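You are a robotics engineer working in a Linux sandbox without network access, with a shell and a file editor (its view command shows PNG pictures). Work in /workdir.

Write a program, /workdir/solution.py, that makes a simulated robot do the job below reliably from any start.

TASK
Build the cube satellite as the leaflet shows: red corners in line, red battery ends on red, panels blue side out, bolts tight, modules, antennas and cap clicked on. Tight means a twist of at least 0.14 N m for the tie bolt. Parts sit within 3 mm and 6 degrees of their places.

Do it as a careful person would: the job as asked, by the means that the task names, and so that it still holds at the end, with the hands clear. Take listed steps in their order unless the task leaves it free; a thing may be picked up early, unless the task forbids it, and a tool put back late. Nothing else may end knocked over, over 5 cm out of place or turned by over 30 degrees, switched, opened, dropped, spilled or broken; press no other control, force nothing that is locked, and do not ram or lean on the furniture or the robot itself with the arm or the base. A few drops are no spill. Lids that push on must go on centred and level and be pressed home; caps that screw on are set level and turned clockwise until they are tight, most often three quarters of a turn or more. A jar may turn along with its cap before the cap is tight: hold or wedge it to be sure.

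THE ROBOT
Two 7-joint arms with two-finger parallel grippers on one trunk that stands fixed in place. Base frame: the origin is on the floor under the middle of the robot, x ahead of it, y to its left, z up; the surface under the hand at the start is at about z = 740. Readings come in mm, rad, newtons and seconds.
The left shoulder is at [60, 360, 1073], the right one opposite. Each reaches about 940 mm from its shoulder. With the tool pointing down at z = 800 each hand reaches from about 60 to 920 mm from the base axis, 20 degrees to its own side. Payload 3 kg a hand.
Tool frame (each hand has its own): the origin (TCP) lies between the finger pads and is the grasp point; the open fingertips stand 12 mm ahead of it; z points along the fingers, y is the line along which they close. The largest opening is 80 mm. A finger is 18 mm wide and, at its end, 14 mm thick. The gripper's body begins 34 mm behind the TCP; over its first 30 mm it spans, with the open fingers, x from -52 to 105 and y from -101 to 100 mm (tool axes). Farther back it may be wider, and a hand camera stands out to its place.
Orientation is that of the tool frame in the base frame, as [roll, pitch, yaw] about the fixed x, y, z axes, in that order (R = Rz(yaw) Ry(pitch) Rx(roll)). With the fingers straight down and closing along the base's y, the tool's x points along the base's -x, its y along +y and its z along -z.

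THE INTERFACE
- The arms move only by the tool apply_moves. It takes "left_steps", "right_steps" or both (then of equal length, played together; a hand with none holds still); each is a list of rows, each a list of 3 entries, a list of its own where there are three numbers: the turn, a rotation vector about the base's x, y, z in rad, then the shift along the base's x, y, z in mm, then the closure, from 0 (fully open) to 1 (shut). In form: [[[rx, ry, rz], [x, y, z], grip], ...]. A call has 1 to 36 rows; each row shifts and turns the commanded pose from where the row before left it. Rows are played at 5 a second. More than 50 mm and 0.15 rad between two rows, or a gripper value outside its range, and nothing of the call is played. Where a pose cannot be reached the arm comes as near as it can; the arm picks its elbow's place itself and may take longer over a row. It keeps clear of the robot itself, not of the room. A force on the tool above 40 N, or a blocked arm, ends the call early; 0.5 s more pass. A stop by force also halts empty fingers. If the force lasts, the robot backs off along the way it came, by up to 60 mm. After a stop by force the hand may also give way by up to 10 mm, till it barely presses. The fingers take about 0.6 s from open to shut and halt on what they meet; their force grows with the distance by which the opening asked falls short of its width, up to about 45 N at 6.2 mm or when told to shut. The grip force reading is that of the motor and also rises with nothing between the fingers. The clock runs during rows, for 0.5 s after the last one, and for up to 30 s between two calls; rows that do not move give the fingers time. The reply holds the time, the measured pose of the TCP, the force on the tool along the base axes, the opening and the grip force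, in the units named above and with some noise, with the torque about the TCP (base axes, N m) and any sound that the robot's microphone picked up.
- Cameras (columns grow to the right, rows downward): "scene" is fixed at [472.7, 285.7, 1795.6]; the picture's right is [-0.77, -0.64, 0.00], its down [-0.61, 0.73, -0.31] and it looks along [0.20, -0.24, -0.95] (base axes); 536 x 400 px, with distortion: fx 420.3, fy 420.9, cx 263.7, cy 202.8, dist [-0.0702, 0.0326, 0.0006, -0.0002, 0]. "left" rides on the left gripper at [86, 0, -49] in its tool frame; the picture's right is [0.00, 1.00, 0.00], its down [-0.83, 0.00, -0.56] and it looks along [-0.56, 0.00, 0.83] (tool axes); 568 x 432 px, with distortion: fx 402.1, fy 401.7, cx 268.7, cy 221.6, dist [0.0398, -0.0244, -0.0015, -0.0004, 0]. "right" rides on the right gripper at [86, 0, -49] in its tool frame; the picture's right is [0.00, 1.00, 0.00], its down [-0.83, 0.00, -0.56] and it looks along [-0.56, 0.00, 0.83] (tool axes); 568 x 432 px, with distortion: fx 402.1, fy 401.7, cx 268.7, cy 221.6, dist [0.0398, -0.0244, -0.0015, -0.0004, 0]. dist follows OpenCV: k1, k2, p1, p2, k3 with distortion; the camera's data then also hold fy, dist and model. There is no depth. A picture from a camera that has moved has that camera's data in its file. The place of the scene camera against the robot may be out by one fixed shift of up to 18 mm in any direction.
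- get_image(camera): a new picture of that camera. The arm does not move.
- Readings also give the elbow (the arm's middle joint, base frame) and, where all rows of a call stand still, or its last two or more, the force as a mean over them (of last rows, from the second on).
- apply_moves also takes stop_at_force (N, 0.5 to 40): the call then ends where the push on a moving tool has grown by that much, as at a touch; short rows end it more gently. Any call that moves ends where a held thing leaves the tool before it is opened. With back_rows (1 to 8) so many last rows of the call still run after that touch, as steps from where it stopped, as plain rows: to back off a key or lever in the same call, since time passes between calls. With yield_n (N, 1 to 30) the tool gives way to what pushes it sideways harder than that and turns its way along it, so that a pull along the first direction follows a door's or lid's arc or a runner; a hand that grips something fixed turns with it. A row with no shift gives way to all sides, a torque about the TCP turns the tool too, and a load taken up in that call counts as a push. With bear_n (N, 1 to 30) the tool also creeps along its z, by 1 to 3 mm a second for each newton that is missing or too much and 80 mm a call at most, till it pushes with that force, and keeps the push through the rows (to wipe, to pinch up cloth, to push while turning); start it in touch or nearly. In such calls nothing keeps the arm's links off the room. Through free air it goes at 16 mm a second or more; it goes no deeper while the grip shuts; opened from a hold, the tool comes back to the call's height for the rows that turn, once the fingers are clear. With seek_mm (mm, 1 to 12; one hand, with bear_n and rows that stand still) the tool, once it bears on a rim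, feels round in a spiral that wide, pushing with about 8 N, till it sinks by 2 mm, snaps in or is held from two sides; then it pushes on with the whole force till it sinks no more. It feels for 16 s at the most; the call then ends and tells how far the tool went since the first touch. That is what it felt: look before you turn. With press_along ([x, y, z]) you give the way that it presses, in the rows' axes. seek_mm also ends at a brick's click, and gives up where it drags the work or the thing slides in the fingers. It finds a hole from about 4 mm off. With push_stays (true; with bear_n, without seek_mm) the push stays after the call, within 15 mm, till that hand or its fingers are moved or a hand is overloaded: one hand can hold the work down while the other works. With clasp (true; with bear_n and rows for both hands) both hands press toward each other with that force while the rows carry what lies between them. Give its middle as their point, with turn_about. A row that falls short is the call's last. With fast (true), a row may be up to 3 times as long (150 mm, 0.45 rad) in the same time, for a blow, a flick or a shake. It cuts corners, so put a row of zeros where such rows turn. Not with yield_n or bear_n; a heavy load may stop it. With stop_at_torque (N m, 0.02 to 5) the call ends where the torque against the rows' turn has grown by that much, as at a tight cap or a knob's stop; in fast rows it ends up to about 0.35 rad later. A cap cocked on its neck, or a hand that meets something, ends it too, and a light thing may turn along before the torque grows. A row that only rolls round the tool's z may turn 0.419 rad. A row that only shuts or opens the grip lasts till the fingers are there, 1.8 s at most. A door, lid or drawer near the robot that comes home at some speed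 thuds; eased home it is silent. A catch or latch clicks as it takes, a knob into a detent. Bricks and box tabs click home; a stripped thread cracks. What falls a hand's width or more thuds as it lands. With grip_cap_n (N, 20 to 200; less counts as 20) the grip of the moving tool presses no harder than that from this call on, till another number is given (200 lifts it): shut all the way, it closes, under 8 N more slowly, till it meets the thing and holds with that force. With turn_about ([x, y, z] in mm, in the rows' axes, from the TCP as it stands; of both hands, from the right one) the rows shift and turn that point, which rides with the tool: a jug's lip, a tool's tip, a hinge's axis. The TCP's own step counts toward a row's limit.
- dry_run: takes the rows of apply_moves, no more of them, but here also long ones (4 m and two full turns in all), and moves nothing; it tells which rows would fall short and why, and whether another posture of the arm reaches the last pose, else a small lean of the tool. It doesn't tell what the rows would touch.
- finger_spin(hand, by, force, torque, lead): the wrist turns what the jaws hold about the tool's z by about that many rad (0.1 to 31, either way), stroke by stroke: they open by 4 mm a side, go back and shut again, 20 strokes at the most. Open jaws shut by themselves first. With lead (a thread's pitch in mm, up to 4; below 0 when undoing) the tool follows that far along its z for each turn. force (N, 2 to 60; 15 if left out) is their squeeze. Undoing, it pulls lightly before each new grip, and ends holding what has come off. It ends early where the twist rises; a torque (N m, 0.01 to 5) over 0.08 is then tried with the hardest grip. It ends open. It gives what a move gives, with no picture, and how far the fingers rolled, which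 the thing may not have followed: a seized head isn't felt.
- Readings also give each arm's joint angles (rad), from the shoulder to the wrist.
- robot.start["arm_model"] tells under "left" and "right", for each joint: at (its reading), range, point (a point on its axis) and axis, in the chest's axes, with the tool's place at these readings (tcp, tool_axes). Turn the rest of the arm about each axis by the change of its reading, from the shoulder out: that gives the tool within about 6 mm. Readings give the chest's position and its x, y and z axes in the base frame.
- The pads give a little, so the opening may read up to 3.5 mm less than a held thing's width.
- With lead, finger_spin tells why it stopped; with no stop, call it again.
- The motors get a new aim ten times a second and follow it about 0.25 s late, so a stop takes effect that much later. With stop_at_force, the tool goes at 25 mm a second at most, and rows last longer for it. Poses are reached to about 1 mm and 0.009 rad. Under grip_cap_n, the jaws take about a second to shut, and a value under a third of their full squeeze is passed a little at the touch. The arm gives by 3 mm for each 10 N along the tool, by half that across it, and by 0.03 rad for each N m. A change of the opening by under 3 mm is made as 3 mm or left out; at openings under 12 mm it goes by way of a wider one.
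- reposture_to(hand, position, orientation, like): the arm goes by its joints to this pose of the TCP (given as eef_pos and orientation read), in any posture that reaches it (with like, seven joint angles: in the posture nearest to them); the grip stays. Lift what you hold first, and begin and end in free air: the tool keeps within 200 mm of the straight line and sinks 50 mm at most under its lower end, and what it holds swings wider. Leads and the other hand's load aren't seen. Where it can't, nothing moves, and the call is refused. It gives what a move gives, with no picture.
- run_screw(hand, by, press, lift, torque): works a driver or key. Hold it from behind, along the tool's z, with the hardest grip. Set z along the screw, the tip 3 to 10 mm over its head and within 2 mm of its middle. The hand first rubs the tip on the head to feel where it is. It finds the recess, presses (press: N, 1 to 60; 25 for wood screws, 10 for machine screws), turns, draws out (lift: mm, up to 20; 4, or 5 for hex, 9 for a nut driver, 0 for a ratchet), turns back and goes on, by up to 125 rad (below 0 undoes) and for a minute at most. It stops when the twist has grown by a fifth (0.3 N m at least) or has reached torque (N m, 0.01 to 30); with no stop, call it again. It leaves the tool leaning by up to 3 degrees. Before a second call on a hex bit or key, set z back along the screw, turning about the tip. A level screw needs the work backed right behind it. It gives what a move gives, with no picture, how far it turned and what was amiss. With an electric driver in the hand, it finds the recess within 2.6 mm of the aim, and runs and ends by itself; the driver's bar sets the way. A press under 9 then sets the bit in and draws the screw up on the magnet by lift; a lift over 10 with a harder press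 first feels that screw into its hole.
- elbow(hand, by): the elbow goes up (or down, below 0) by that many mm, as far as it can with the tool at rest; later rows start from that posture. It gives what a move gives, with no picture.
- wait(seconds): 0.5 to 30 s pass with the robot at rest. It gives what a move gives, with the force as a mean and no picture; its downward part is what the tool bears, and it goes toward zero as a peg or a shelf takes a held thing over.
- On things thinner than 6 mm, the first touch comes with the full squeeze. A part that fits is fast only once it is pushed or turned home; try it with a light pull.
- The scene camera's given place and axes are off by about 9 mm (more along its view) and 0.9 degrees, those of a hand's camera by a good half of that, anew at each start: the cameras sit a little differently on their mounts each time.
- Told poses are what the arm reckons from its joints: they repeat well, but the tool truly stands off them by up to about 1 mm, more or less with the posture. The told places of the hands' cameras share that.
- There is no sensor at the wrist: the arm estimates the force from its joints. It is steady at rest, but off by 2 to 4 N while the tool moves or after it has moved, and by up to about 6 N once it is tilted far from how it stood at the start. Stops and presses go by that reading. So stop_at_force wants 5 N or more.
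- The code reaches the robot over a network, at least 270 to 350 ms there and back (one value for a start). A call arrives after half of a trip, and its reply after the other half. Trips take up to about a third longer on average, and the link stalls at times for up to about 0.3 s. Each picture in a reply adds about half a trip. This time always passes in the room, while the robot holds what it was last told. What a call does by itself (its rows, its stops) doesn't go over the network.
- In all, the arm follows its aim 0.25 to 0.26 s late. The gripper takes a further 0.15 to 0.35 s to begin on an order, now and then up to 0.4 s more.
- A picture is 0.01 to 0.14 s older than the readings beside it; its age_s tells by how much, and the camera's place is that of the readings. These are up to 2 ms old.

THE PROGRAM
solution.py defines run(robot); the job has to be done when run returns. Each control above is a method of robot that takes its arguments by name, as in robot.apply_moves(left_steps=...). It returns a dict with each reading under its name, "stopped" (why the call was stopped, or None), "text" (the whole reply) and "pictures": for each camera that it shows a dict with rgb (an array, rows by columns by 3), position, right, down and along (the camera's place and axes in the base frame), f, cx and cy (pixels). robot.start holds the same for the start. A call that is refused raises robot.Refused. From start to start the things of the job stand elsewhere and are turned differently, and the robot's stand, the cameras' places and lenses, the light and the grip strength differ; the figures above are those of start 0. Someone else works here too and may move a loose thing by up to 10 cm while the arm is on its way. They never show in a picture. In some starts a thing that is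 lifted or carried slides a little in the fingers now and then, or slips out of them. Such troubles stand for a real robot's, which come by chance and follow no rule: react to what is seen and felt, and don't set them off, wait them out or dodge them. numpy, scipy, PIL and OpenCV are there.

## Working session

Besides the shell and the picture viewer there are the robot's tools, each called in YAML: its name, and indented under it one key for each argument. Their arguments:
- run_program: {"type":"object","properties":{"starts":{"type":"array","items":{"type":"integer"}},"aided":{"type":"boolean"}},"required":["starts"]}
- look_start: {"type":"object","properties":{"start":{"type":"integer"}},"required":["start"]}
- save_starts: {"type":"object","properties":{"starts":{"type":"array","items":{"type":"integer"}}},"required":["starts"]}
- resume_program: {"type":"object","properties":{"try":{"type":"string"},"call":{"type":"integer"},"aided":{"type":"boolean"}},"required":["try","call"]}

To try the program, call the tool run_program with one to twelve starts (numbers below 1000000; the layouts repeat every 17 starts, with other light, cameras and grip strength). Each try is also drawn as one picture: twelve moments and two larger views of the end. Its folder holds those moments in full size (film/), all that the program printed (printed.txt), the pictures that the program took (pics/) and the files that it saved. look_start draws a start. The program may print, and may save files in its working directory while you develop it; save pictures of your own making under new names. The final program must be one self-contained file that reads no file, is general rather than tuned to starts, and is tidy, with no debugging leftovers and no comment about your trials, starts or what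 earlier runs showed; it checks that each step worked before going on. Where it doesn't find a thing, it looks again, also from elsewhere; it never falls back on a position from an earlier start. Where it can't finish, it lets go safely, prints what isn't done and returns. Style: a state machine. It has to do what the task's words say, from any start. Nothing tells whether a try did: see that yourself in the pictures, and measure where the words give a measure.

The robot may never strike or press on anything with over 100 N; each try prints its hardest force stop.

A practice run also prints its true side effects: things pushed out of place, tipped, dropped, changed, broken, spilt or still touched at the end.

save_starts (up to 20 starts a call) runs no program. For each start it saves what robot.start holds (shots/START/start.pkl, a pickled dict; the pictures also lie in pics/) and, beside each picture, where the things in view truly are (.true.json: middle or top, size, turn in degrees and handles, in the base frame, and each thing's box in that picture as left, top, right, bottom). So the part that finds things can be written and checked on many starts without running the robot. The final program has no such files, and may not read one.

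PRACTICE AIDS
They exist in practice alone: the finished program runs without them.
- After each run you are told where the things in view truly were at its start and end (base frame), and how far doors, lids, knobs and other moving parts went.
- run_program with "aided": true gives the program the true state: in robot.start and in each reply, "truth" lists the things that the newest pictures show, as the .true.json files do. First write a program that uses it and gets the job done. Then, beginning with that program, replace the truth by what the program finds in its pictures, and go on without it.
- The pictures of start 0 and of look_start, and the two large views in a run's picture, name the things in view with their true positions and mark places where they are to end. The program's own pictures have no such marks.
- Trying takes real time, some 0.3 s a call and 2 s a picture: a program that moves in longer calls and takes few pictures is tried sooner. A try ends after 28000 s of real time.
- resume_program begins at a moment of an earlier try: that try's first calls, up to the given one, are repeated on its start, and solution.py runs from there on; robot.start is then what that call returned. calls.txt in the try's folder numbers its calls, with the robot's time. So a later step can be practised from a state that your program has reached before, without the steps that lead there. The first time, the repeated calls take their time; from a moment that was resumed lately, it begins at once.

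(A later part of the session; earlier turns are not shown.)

```bash
cd /workdir; ls runs/003_start0 runs/003_start0/pics | head -150 | tr '\n' ' '; head -60 runs/003_start0/printed.txt | cut -c1-300; cat runs/003_start0/calls.txt | head -20 | cut -c1-200
```

```text
runs/003_start0: calls.txt film film.png pics printed.txt solution.py  runs/003_start0/pics: 000_left.json 000_left.png 000_right.json 000_right.png 000_scene.json 000_scene.png 003_left.json 003_left.png 006_left.json 006_left.png 008_left.json 008_left.png 010_left.json 010_left.png 013_left.json 013_left.png 015_left.json 015_left.png 017_left.json 017_left.png 021_left.json 021_left.png 024_left.json 024_left.png 026_left.json 026_left.png 029_left.json 029_left.png 031_left.json 031_left.png 033_left.json 033_left.png 036_left.json 036_left.png 039_left.json 039_left.png 041_left.json 041_left.png 044_left.json 044_left.png 047_right.json 047_right.png 050_right.json 050_right.png 052_right.json 052_right.png 055_right.json 055_right.png 057_right.json 057_right.png 060_right.json 060_right.png 062_right.json 062_right.png 065_right.json 065_right.png 067_right.json 067_right.png 069_right.json 069_right.png time: 1.1
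left_eef_pos: [519.8, 179.8, 1060.5]
left_orientation: [3.142, 0.175, -3.141]
left_contact_force: [1.6, 0.2, -0.3]
left_ft_torque: [0.06, 0.22, -0.01]
left_finger_gap: 79.9
left_gripper_force: 0.0
left_joint angles: [0.257, -0.225, 0.129, 2.396, -0.051, 0.808, 0.417]
left_elbow: [66.0, 347.0, 1398.9]
right_eef_pos: [619.2, -223.2, 994.1]
right_orientation: [-3.141, 0.0, 3.142]
right_contact_force: [0.1, 0.1, -0.3]
right_ft_torque: [0.0, -0.03, 0.01]
right_finger_gap: 79.9
right_gripper_force: 0.1
right_joint angles: [0.164, 0.168, 0.079, 2.063, -0.016, 0.911, 0.251]
right_elbow: [190.9, -332.0, 1371.0]
left joints allow a turn about the tool's z of: [4.189, -1.745]
chest position: [-0.2, 0.1, 1073.1]
chest axes: [[1.0, 0.0, 0.0001], [0.0, 1.0, 0.0], [-0.0001, 0.0, 1.0]]
dict_keys(['stopped', 'text', 'time', 'left_eef_pos', 'left_orientation', 'left_contact_force', 'left_ft_torque', 'left_finger_gap', 'left_gripper_force', 'left_joint angles', 'left_elbow', 'right_eef_pos', 'right_orientation', 'right_contact_force', 'right_ft_torque', 'right_finger_gap', 'right_gri
look left t 3.5 p [748.2, 80.5, 1043.8] o [3.142, 0.49, -3.141] F [0.8, 0.7, -0.9] T [0.19, -0.03, -0.02] gap 79.9 gf 0.1 stop None q [0.311, 0.429, 0.106, 1.698, -0.412, 0.599, 0.691]
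look left t 7.1 p [921.1, 197.8, 1034.7] o [-3.14, 0.437, -3.14] F [1.7, 0.8, -0.1] T [0.23, 0.17, -0.04] gap 79.9 gf 0.2 stop None q [0.178, 1.161, 0.087, 0.463, -0.182, 1.096, 0.246]
look left t 9.5 p [919.9, 193.2, 1034.7] o [-3.14, 0.435, -3.138] F [1.5, 0.4, -0.4] T [0.24, 0.11, -0.03] gap 79.9 gf 0.1 stop None q [0.185, 1.159, 0.086, 0.464, -0.183, 1.096, 0.253]
look left t 11.1 p [917.9, 182.6, 1034.3] o [-3.14, 0.436, -3.138] F [1.7, 0.0, -0.6] T [0.31, 0.08, -0.05] gap 79.9 gf 0.0 stop None q [0.197, 1.159, 0.082, 0.468, -0.187, 1.094, 0.267]
look left t 13.2 p [894.1, 81.2, 983.8] o [3.142, 0.435, -3.14] F [0.7, 1.7, 0.0] T [0.27, -0.05, -0.03] gap 79.9 gf 0.0 stop None q [0.37, 1.232, -0.08, 0.457, -0.084, 1.045, 0.387]
look left t 15.4 p [875.1, 80.4, 934.9] o [-3.14, 0.435, -3.138] F [0.2, 1.5, 0.7] T [0.12, 0.06, -0.12] gap 79.9 gf 0.0 stop None q [0.435, 1.037, -0.155, 0.946, -0.037, 0.759, 0.407]
look left t 17.5 p [874.4, 200.5, 934.8] o [-3.141, 0.436, 3.136] F [-0.1, 1.4, -0.3] T [0.19, -0.02, -0.03] gap 79.9 gf 0.1 stop None q [0.286, 0.864, -0.119, 1.258, -0.005, 0.595, 0.227]
look left t 23.7 p [751.8, 127.9, 888.5] o [3.142, -0.368, 3.136] F [0.1, 0.2, 0.0] T [0.13, 0.14, 0.13] gap 79.9 gf 0.0 stop None q [0.293, 1.25, -0.005, 0.487, 0.108, 1.758, 0.288]
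look left t 26.1 p [734.7, 114.2, 858.9] o [-3.138, -0.002, -3.136] F [-0.2, -0.2, -1.0] T [0.18, 0.04, -0.05] gap 79.9 gf 0.1 stop None q [0.379, 0.771, -0.038, 1.478, 0.038, 0.894, 0.332]
look left t 28.8 p [648.3, 272.5, 866.9] o [3.14, -0.44, -3.138] F [-0.7, -0.7, -0.8] T [0.24, -0.02, 0.11] gap 79.9 gf 0.1 stop None q [0.171, 0.644, -0.047, 1.628, 0.084, 1.307, 0.089]
look left t 31.9 p [602.7, 271.5, 856.5] o [-3.141, -0.002, 3.138] F [-0.4, 0.9, -0.7] T [0.16, 0.03, 0.13] gap 79.9 gf 0.1 stop None q [0.225, 0.347, -0.063, 2.224, 0.04, 0.572, 0.129]
look left t 34.4 p [672.0, 419.5, 867.4] o [3.14, -0.429, 3.14] F [-1.1, -0.4, -0.7] T [0.27, 0.07, 0.01] gap 79.9 gf 0.0 stop None q [0.014, 0.703, -0.122, 1.531, 0.037, 1.34, -0.117]
look left t 36.8 p [628.4, 418.3, 858.2] o [-3.138, -0.007, 3.138] F [1.1, 0.3, -0.5] T [0.22, 0.15, 0.0] gap 79.9 gf 0.0 stop None q [0.01, 0.396, -0.112, 2.138, 0.08, 0.618, -0.162]
look left t 39.9 p [787.6, 415.3, 865.2] o [3.14, -0.356, -3.136] F [-1.6, 0.7, -1.1] T [0.1, -0.09, 0.04] gap 79.9 gf 0.0 stop None q [-0.044, 1.285, -0.091, 0.483, 0.058, 1.731, -0.08]
look left t 42.3 p [775.6, 415.4, 858.6] o [3.138, -0.005, 3.135] F [0.6, 1.1, -1.0] T [0.17, 0.16, 0.04] gap 79.9 gf 0.0 stop None q [0.0, 0.775, -0.096, 1.475, 0.08, 0.901, -0.126]
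look left t 44.8 p [803.4, 325.0, 863.3] o [-3.141, -0.286, -3.142] F [-0.2, -0.3, 0.0] T [0.15, 0.05, 0.0] gap 79.9 gf 0.1 stop None q [0.054, 1.36, -0.054, 0.353, 0.065, 1.716, 0.035]
look left t 47.5 p [774.3, 279.0, 857.9] o [3.14, 0.0, -3.138] F [0.4, 0.1, 0.5] T [0.16, 0.11, -0.02] gap 79.9 gf 0.0 stop None q [0.222, 0.78, -0.136, 1.471, 0.12, 0.899, 0.052]
look right t 52.4 p [650.8, -69.4, 896.3] o [3.141, -0.44, 3.14] F [-1.4, -4.2, 2.9] T [0.63, -0.22, -0.13] gap 79.9 gf 0.1 stop None q [0.293, 0.798, 0.162, 1.299, 0.065, 1.456, 0.412]
look right t 54.7 p [586.1, -70.0, 891.7] o [3.138, 0.005, -3.141] F [1.2, -2.2, 2.5] T [0.5, 0.16, 0.11] gap 79.9 gf 0.0 stop None q [0.384, 0.394, 0.122, 2.032, -0.072, 0.714, 0.552]
look right t 57.0 p [670.8, -190.7, 895.5] o [-3.14, -0.44, 3.14] F [-0.1, -3.6, 2.0] T [0.42, -0.02, -0.1] gap 79.9 gf 0.0 stop None q [0.168, 0.723, 0.096, 1.417, 0.042, 1.431, 0.239]
look right t 59.4 p [606.8, -189.4, 891.1] o [-3.14, 0.0, -3.138] F [0.8, -4.0, 1.4] T [0.52, 0.0, 0.25] gap 79.9 gf 0.0 stop None q [0.225, 0.33, 0.079, 2.136, -0.044, 0.677, 0.328]
look right t 62.0 p [749.8, -269.9, 905.7] o [3.14, -0.432, 3.14] F [-0.1, -2.6, 1.2] T [0.46, -0.11, -0.08] gap 79.9 gf 0.1 stop None q [0.091, 1.007, 0.047, 0.881, 0.014, 1.682, 0.124]
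look right t 64.5 p [686.8, -269.7, 902.3] o [-3.138, -0.003, 3.138] F [0.3, -2.3, 2.3] T [0.33, 0.15, -0.07] gap 79.9 gf 0.1 stop None q [0.112, 0.461, 0.033, 1.887, -0.024, 0.798, 0.162]
look right t 67.1 p [743.4, -131.4, 940.8] o [3.14, -0.391, -3.141] F [-1.7, -3.3, 2.8] T [0.46, -0.14, -0.03] gap 79.9 gf 0.2 stop None q [0.257, 1.183, 0.112, 0.478, 0.017, 1.855, 0.319]
look right t 69.6 p [686.6, -116.7, 941.2] o [-3.142, -0.002, -3.141] F [0.8, -2.3, 2.4] T [0.4, 0.27, 0.03] gap 79.9 gf 0.2 stop None q [0.293, 0.511, 0.089, 1.693, -0.052, 0.942, 0.401]
look right t 72.1 p [781.5, -145.0, 944.9] o [-3.141, -0.227, -3.14] F [0.5, -3.5, 3.7] T [0.49, -0.04, -0.05] gap 79.9 gf 0.0 stop None q [0.244, 1.115, 0.082, 0.599, -0.01, 1.648, 0.286]
look right t 74.2 p [802.0, -169.5, 940.7] o [3.141, -0.004, -3.138] F [0.2, 0.1, 1.4] T [0.2, 0.21, -0.09] gap 79.9 gf 0.1 stop None q [0.215, 0.855, 0.058, 1.108, -0.045, 1.183, 0.267]
1 1.1 s apply_moves
2 3.5 s apply_moves
3 3.9 s get_image
4 7.1 s apply_moves
5 7.5 s get_image
6 9.5 s apply_moves
7 9.8 s get_image
8 11.1 s apply_moves
9 11.4 s get_image
10 13.2 s apply_moves
11 13.6 s get_image
12 15.4 s apply_moves
13 15.7 s get_image
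14 17.5 s apply_moves
15 17.8 s get_image
16 20.6 s apply_moves
17 23.7 s apply_moves
18 24.0 s get_image
19 26.1 s apply_moves
20 26.4 s get_image
```

View /workdir/runs/003_start0/film.png

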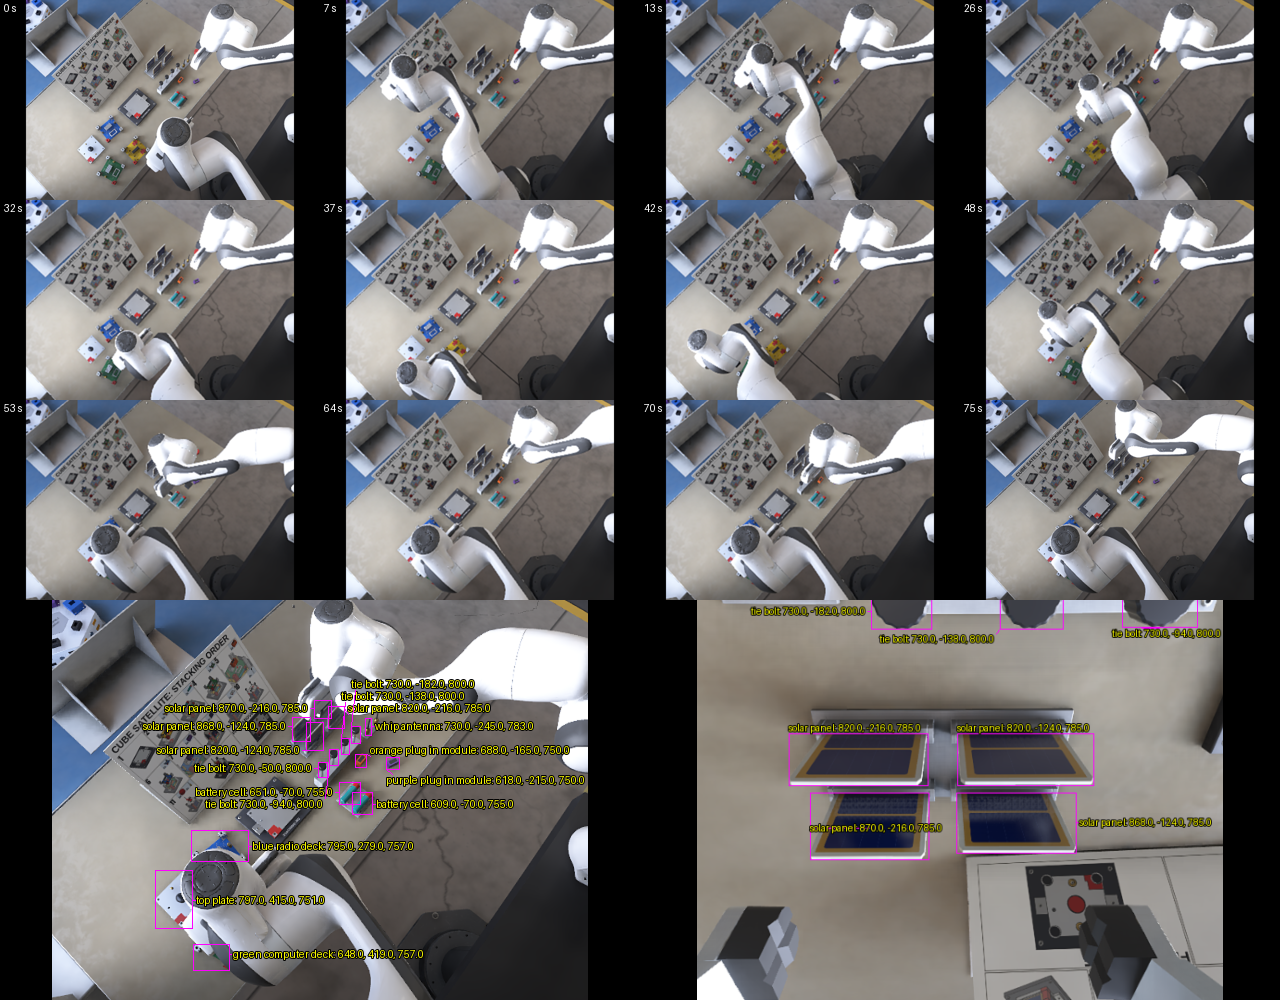

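```bash
cd /workdir; cat > dev/mont.py <<'EOF'
import sys,cv2,numpy as np
# usage: mont.py out cols scale flip files...
out,cols,sc,flip=sys.argv[1],int(sys.argv[2]),float(sys.argv[3]),int(sys.argv[4])
ims=[]
for f in sys.argv[5:]:
    im=cv2.imread(f)
    if flip: im=im[::-1,::-1]
    im=cv2.resize(im,None,fx=sc,fy=sc,interpolation=cv2.INTER_CUBIC if sc>=1 else cv2.INTER_AREA)
    cv2.putText(im,'/'.join(f.split('/')[-3::2])[-30:],(3,14),0,0.5,(0,255,255),1)
    ims.append(im)
h=max(i.shape[0] for i in ims); w=max(i.shape[1] for i in ims)
ims=[np.pad(i,((0,h-i.shape[0]),(0,w-i.shape[1]),(0,0))) for i in ims]
while len(ims)%cols: ims.append(np.zeros_like(ims[0]))
cv2.imwrite(out,np.vstack([np.hstack(ims[i:i+cols]) for i in range(0,len(ims),cols)]))
EOF
P=runs/003_start0/pics; python3 dev/mont.py pics/a.png 1 2.5 1 $P/003_left.png;  python3 dev/mont.py pics/b.png 2 1.6 1 $P/006_left.png $P/013_left.png $P/017_left.png $P/015_left.png
```

```text
(no output)
```

View /workdir/pics/a.png

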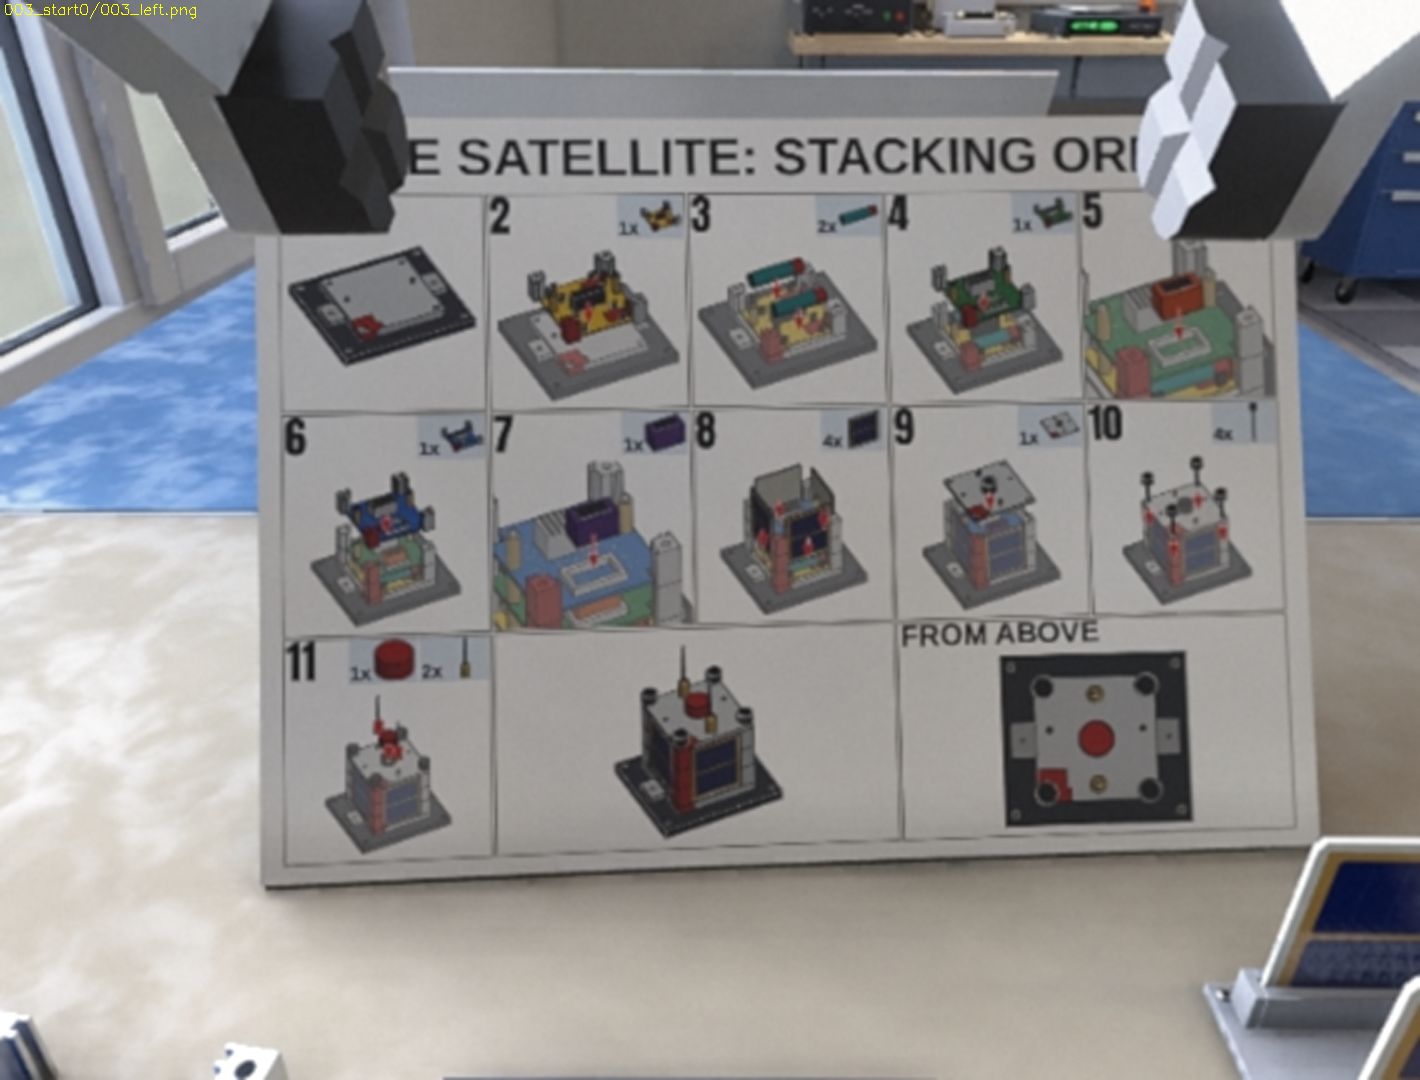

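View /workdir/pics/b.png

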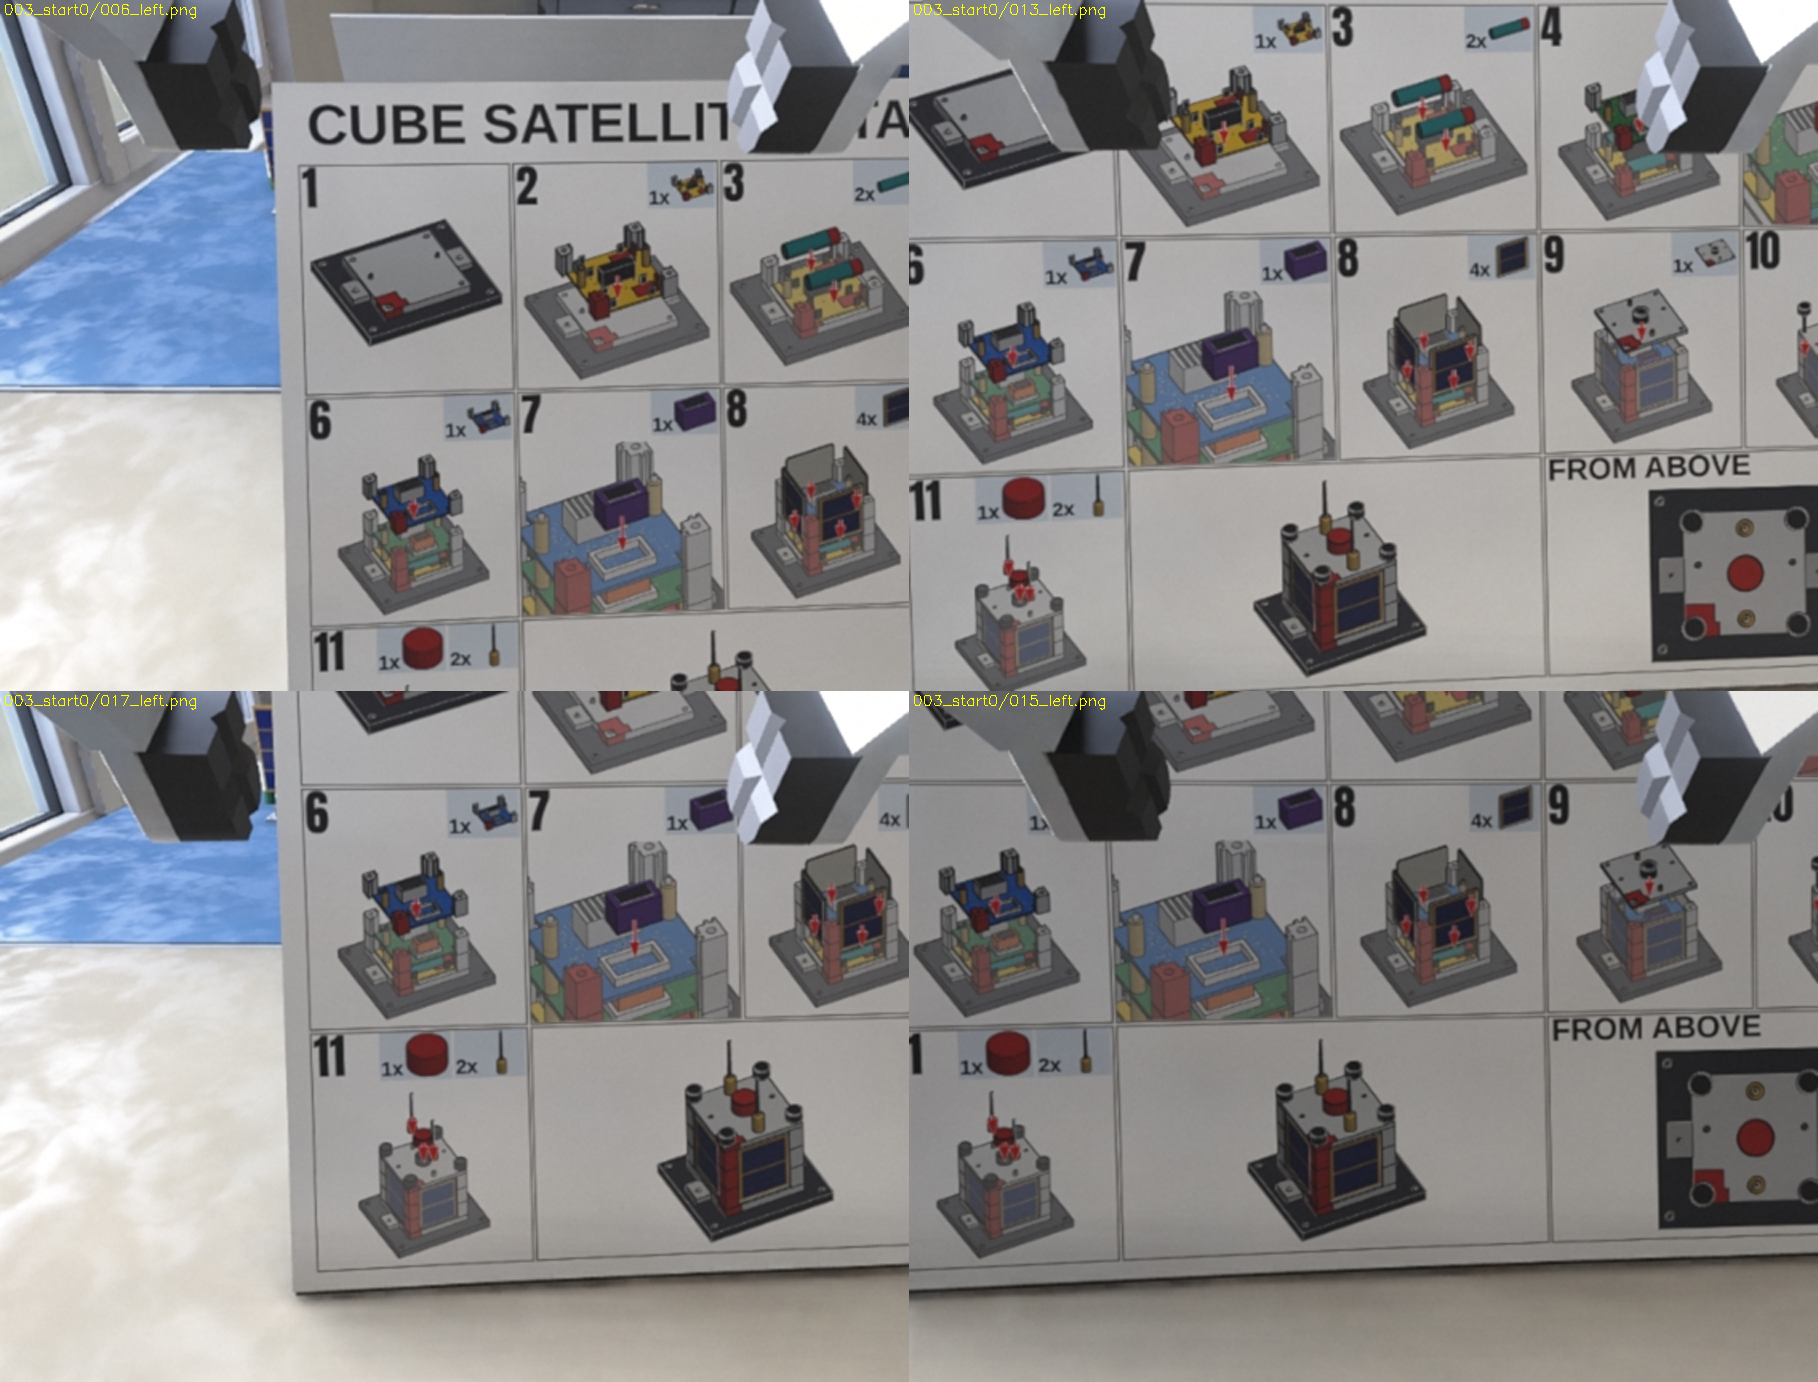

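```bash
cd /workdir; P=runs/003_start0/pics; python3 dev/mont.py pics/a.png 2 1.6 1 $P/021_left.png $P/024_left.png $P/026_left.png $P/029_left.png;  python3 dev/mont.py pics/b.png 2 1.6 1 $P/031_left.png $P/033_left.png $P/036_left.png $P/039_left.png
```

```text
(no output)
```

View /workdir/pics/a.png

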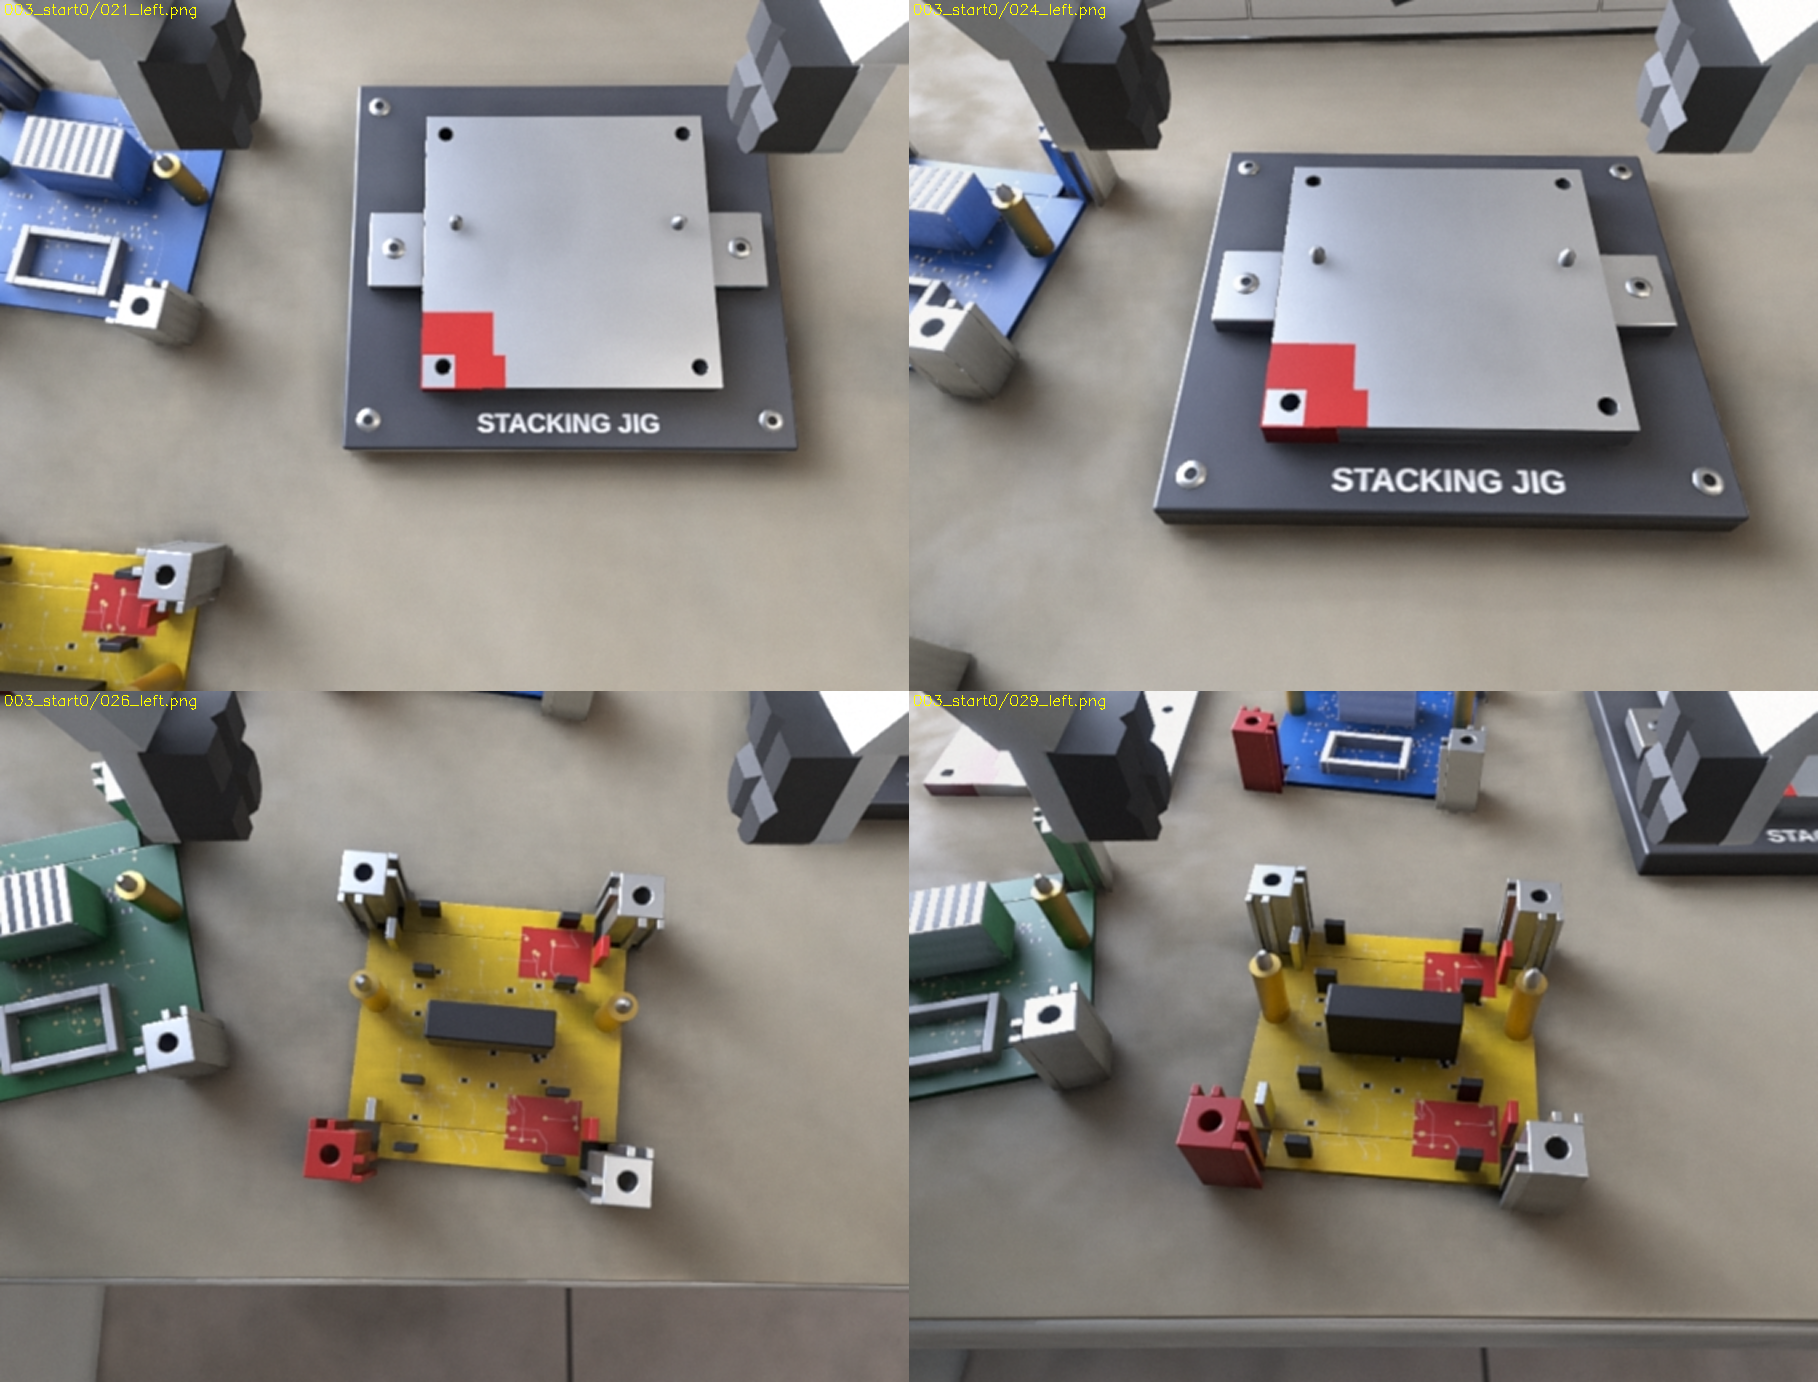

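View /workdir/pics/b.png

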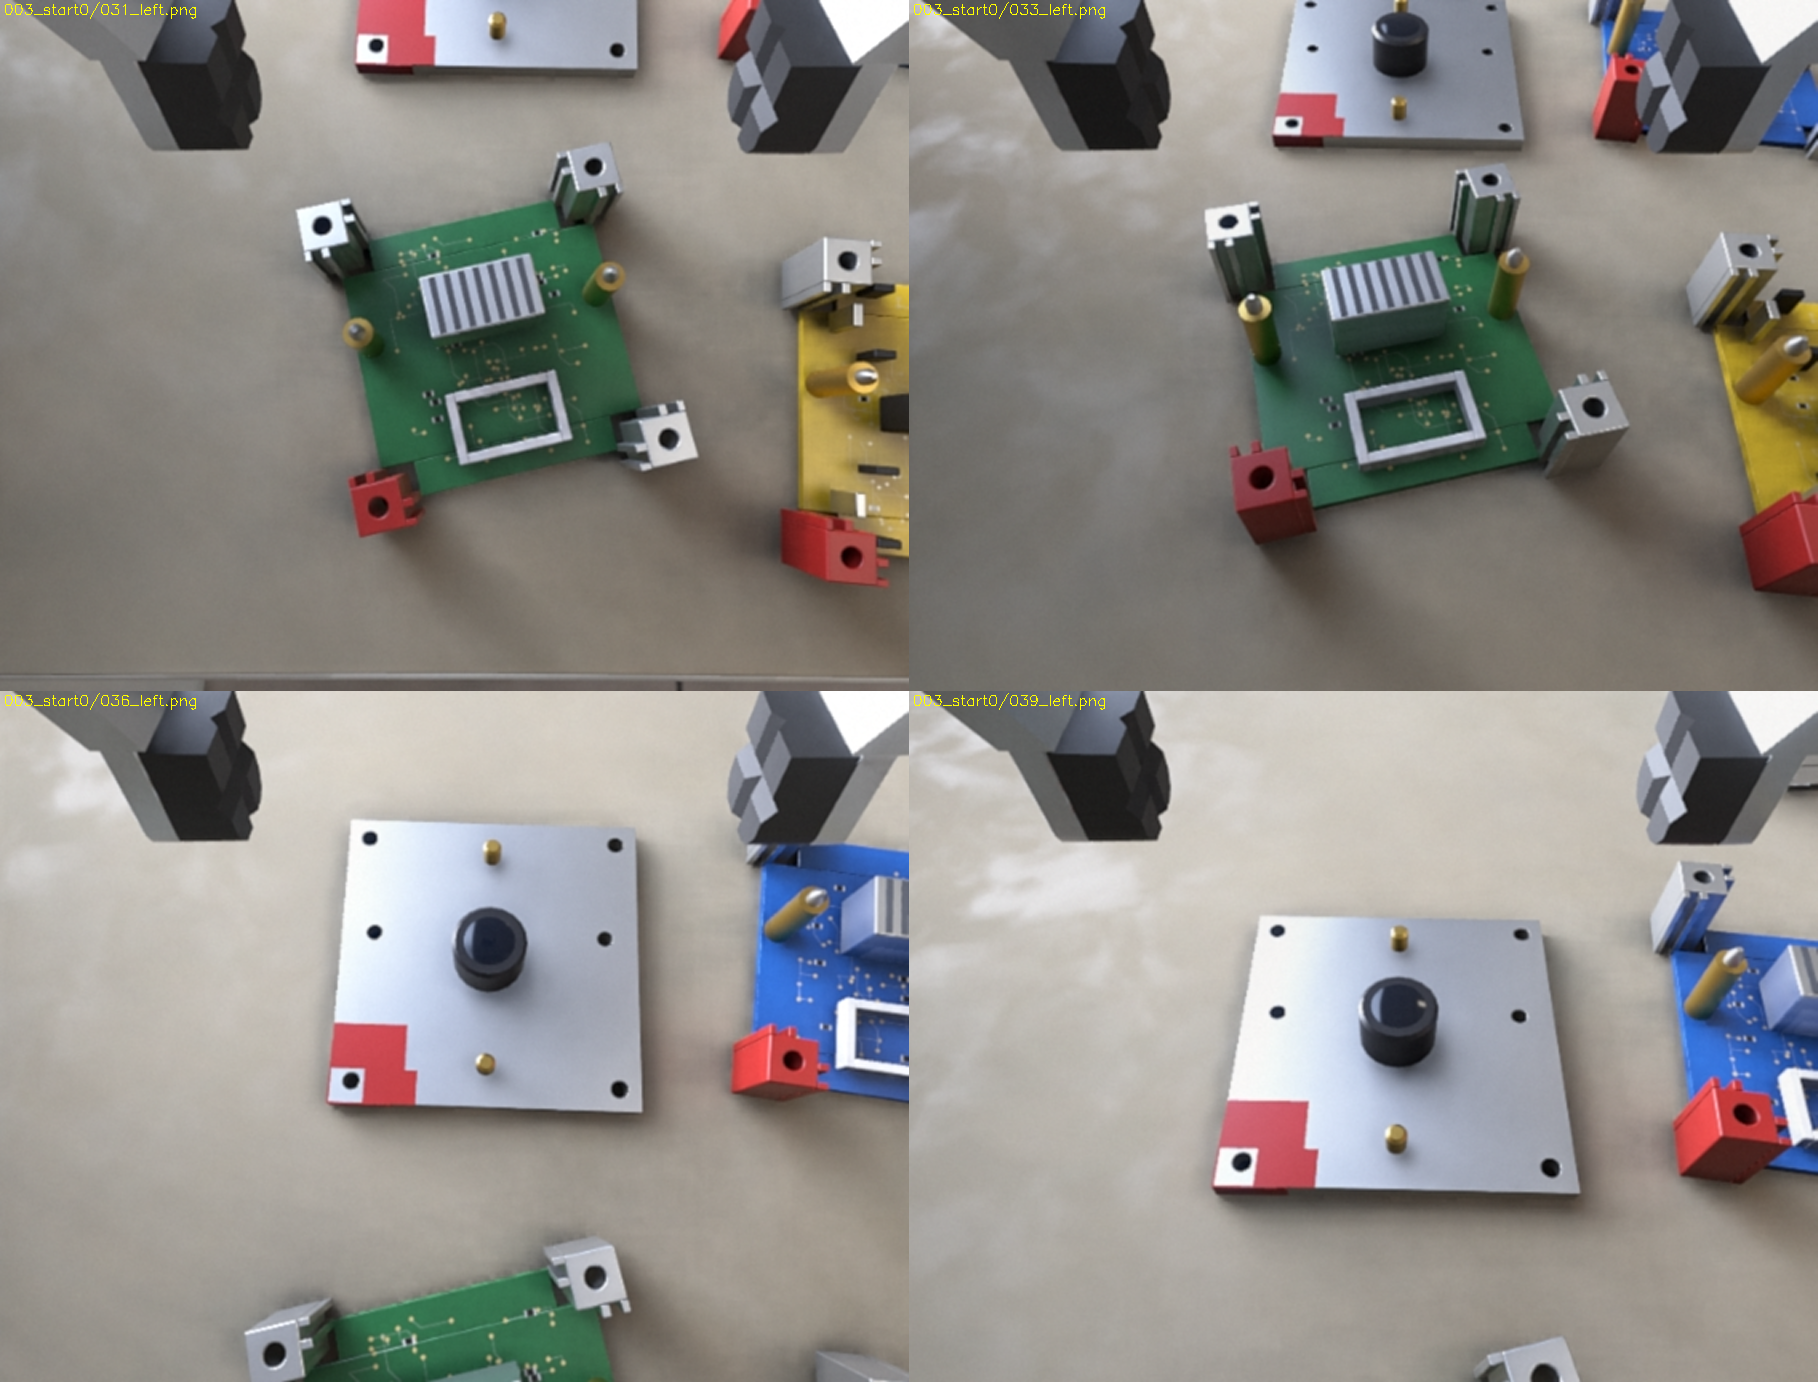

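```bash
cd /workdir; P=runs/003_start0/pics; python3 dev/mont.py pics/a.png 2 1.6 1 $P/047_right.png $P/050_right.png $P/052_right.png $P/055_right.png;  python3 dev/mont.py pics/b.png 2 1.6 1 $P/057_right.png $P/060_right.png $P/065_right.png $P/069_right.png
```

```text
(no output)
```

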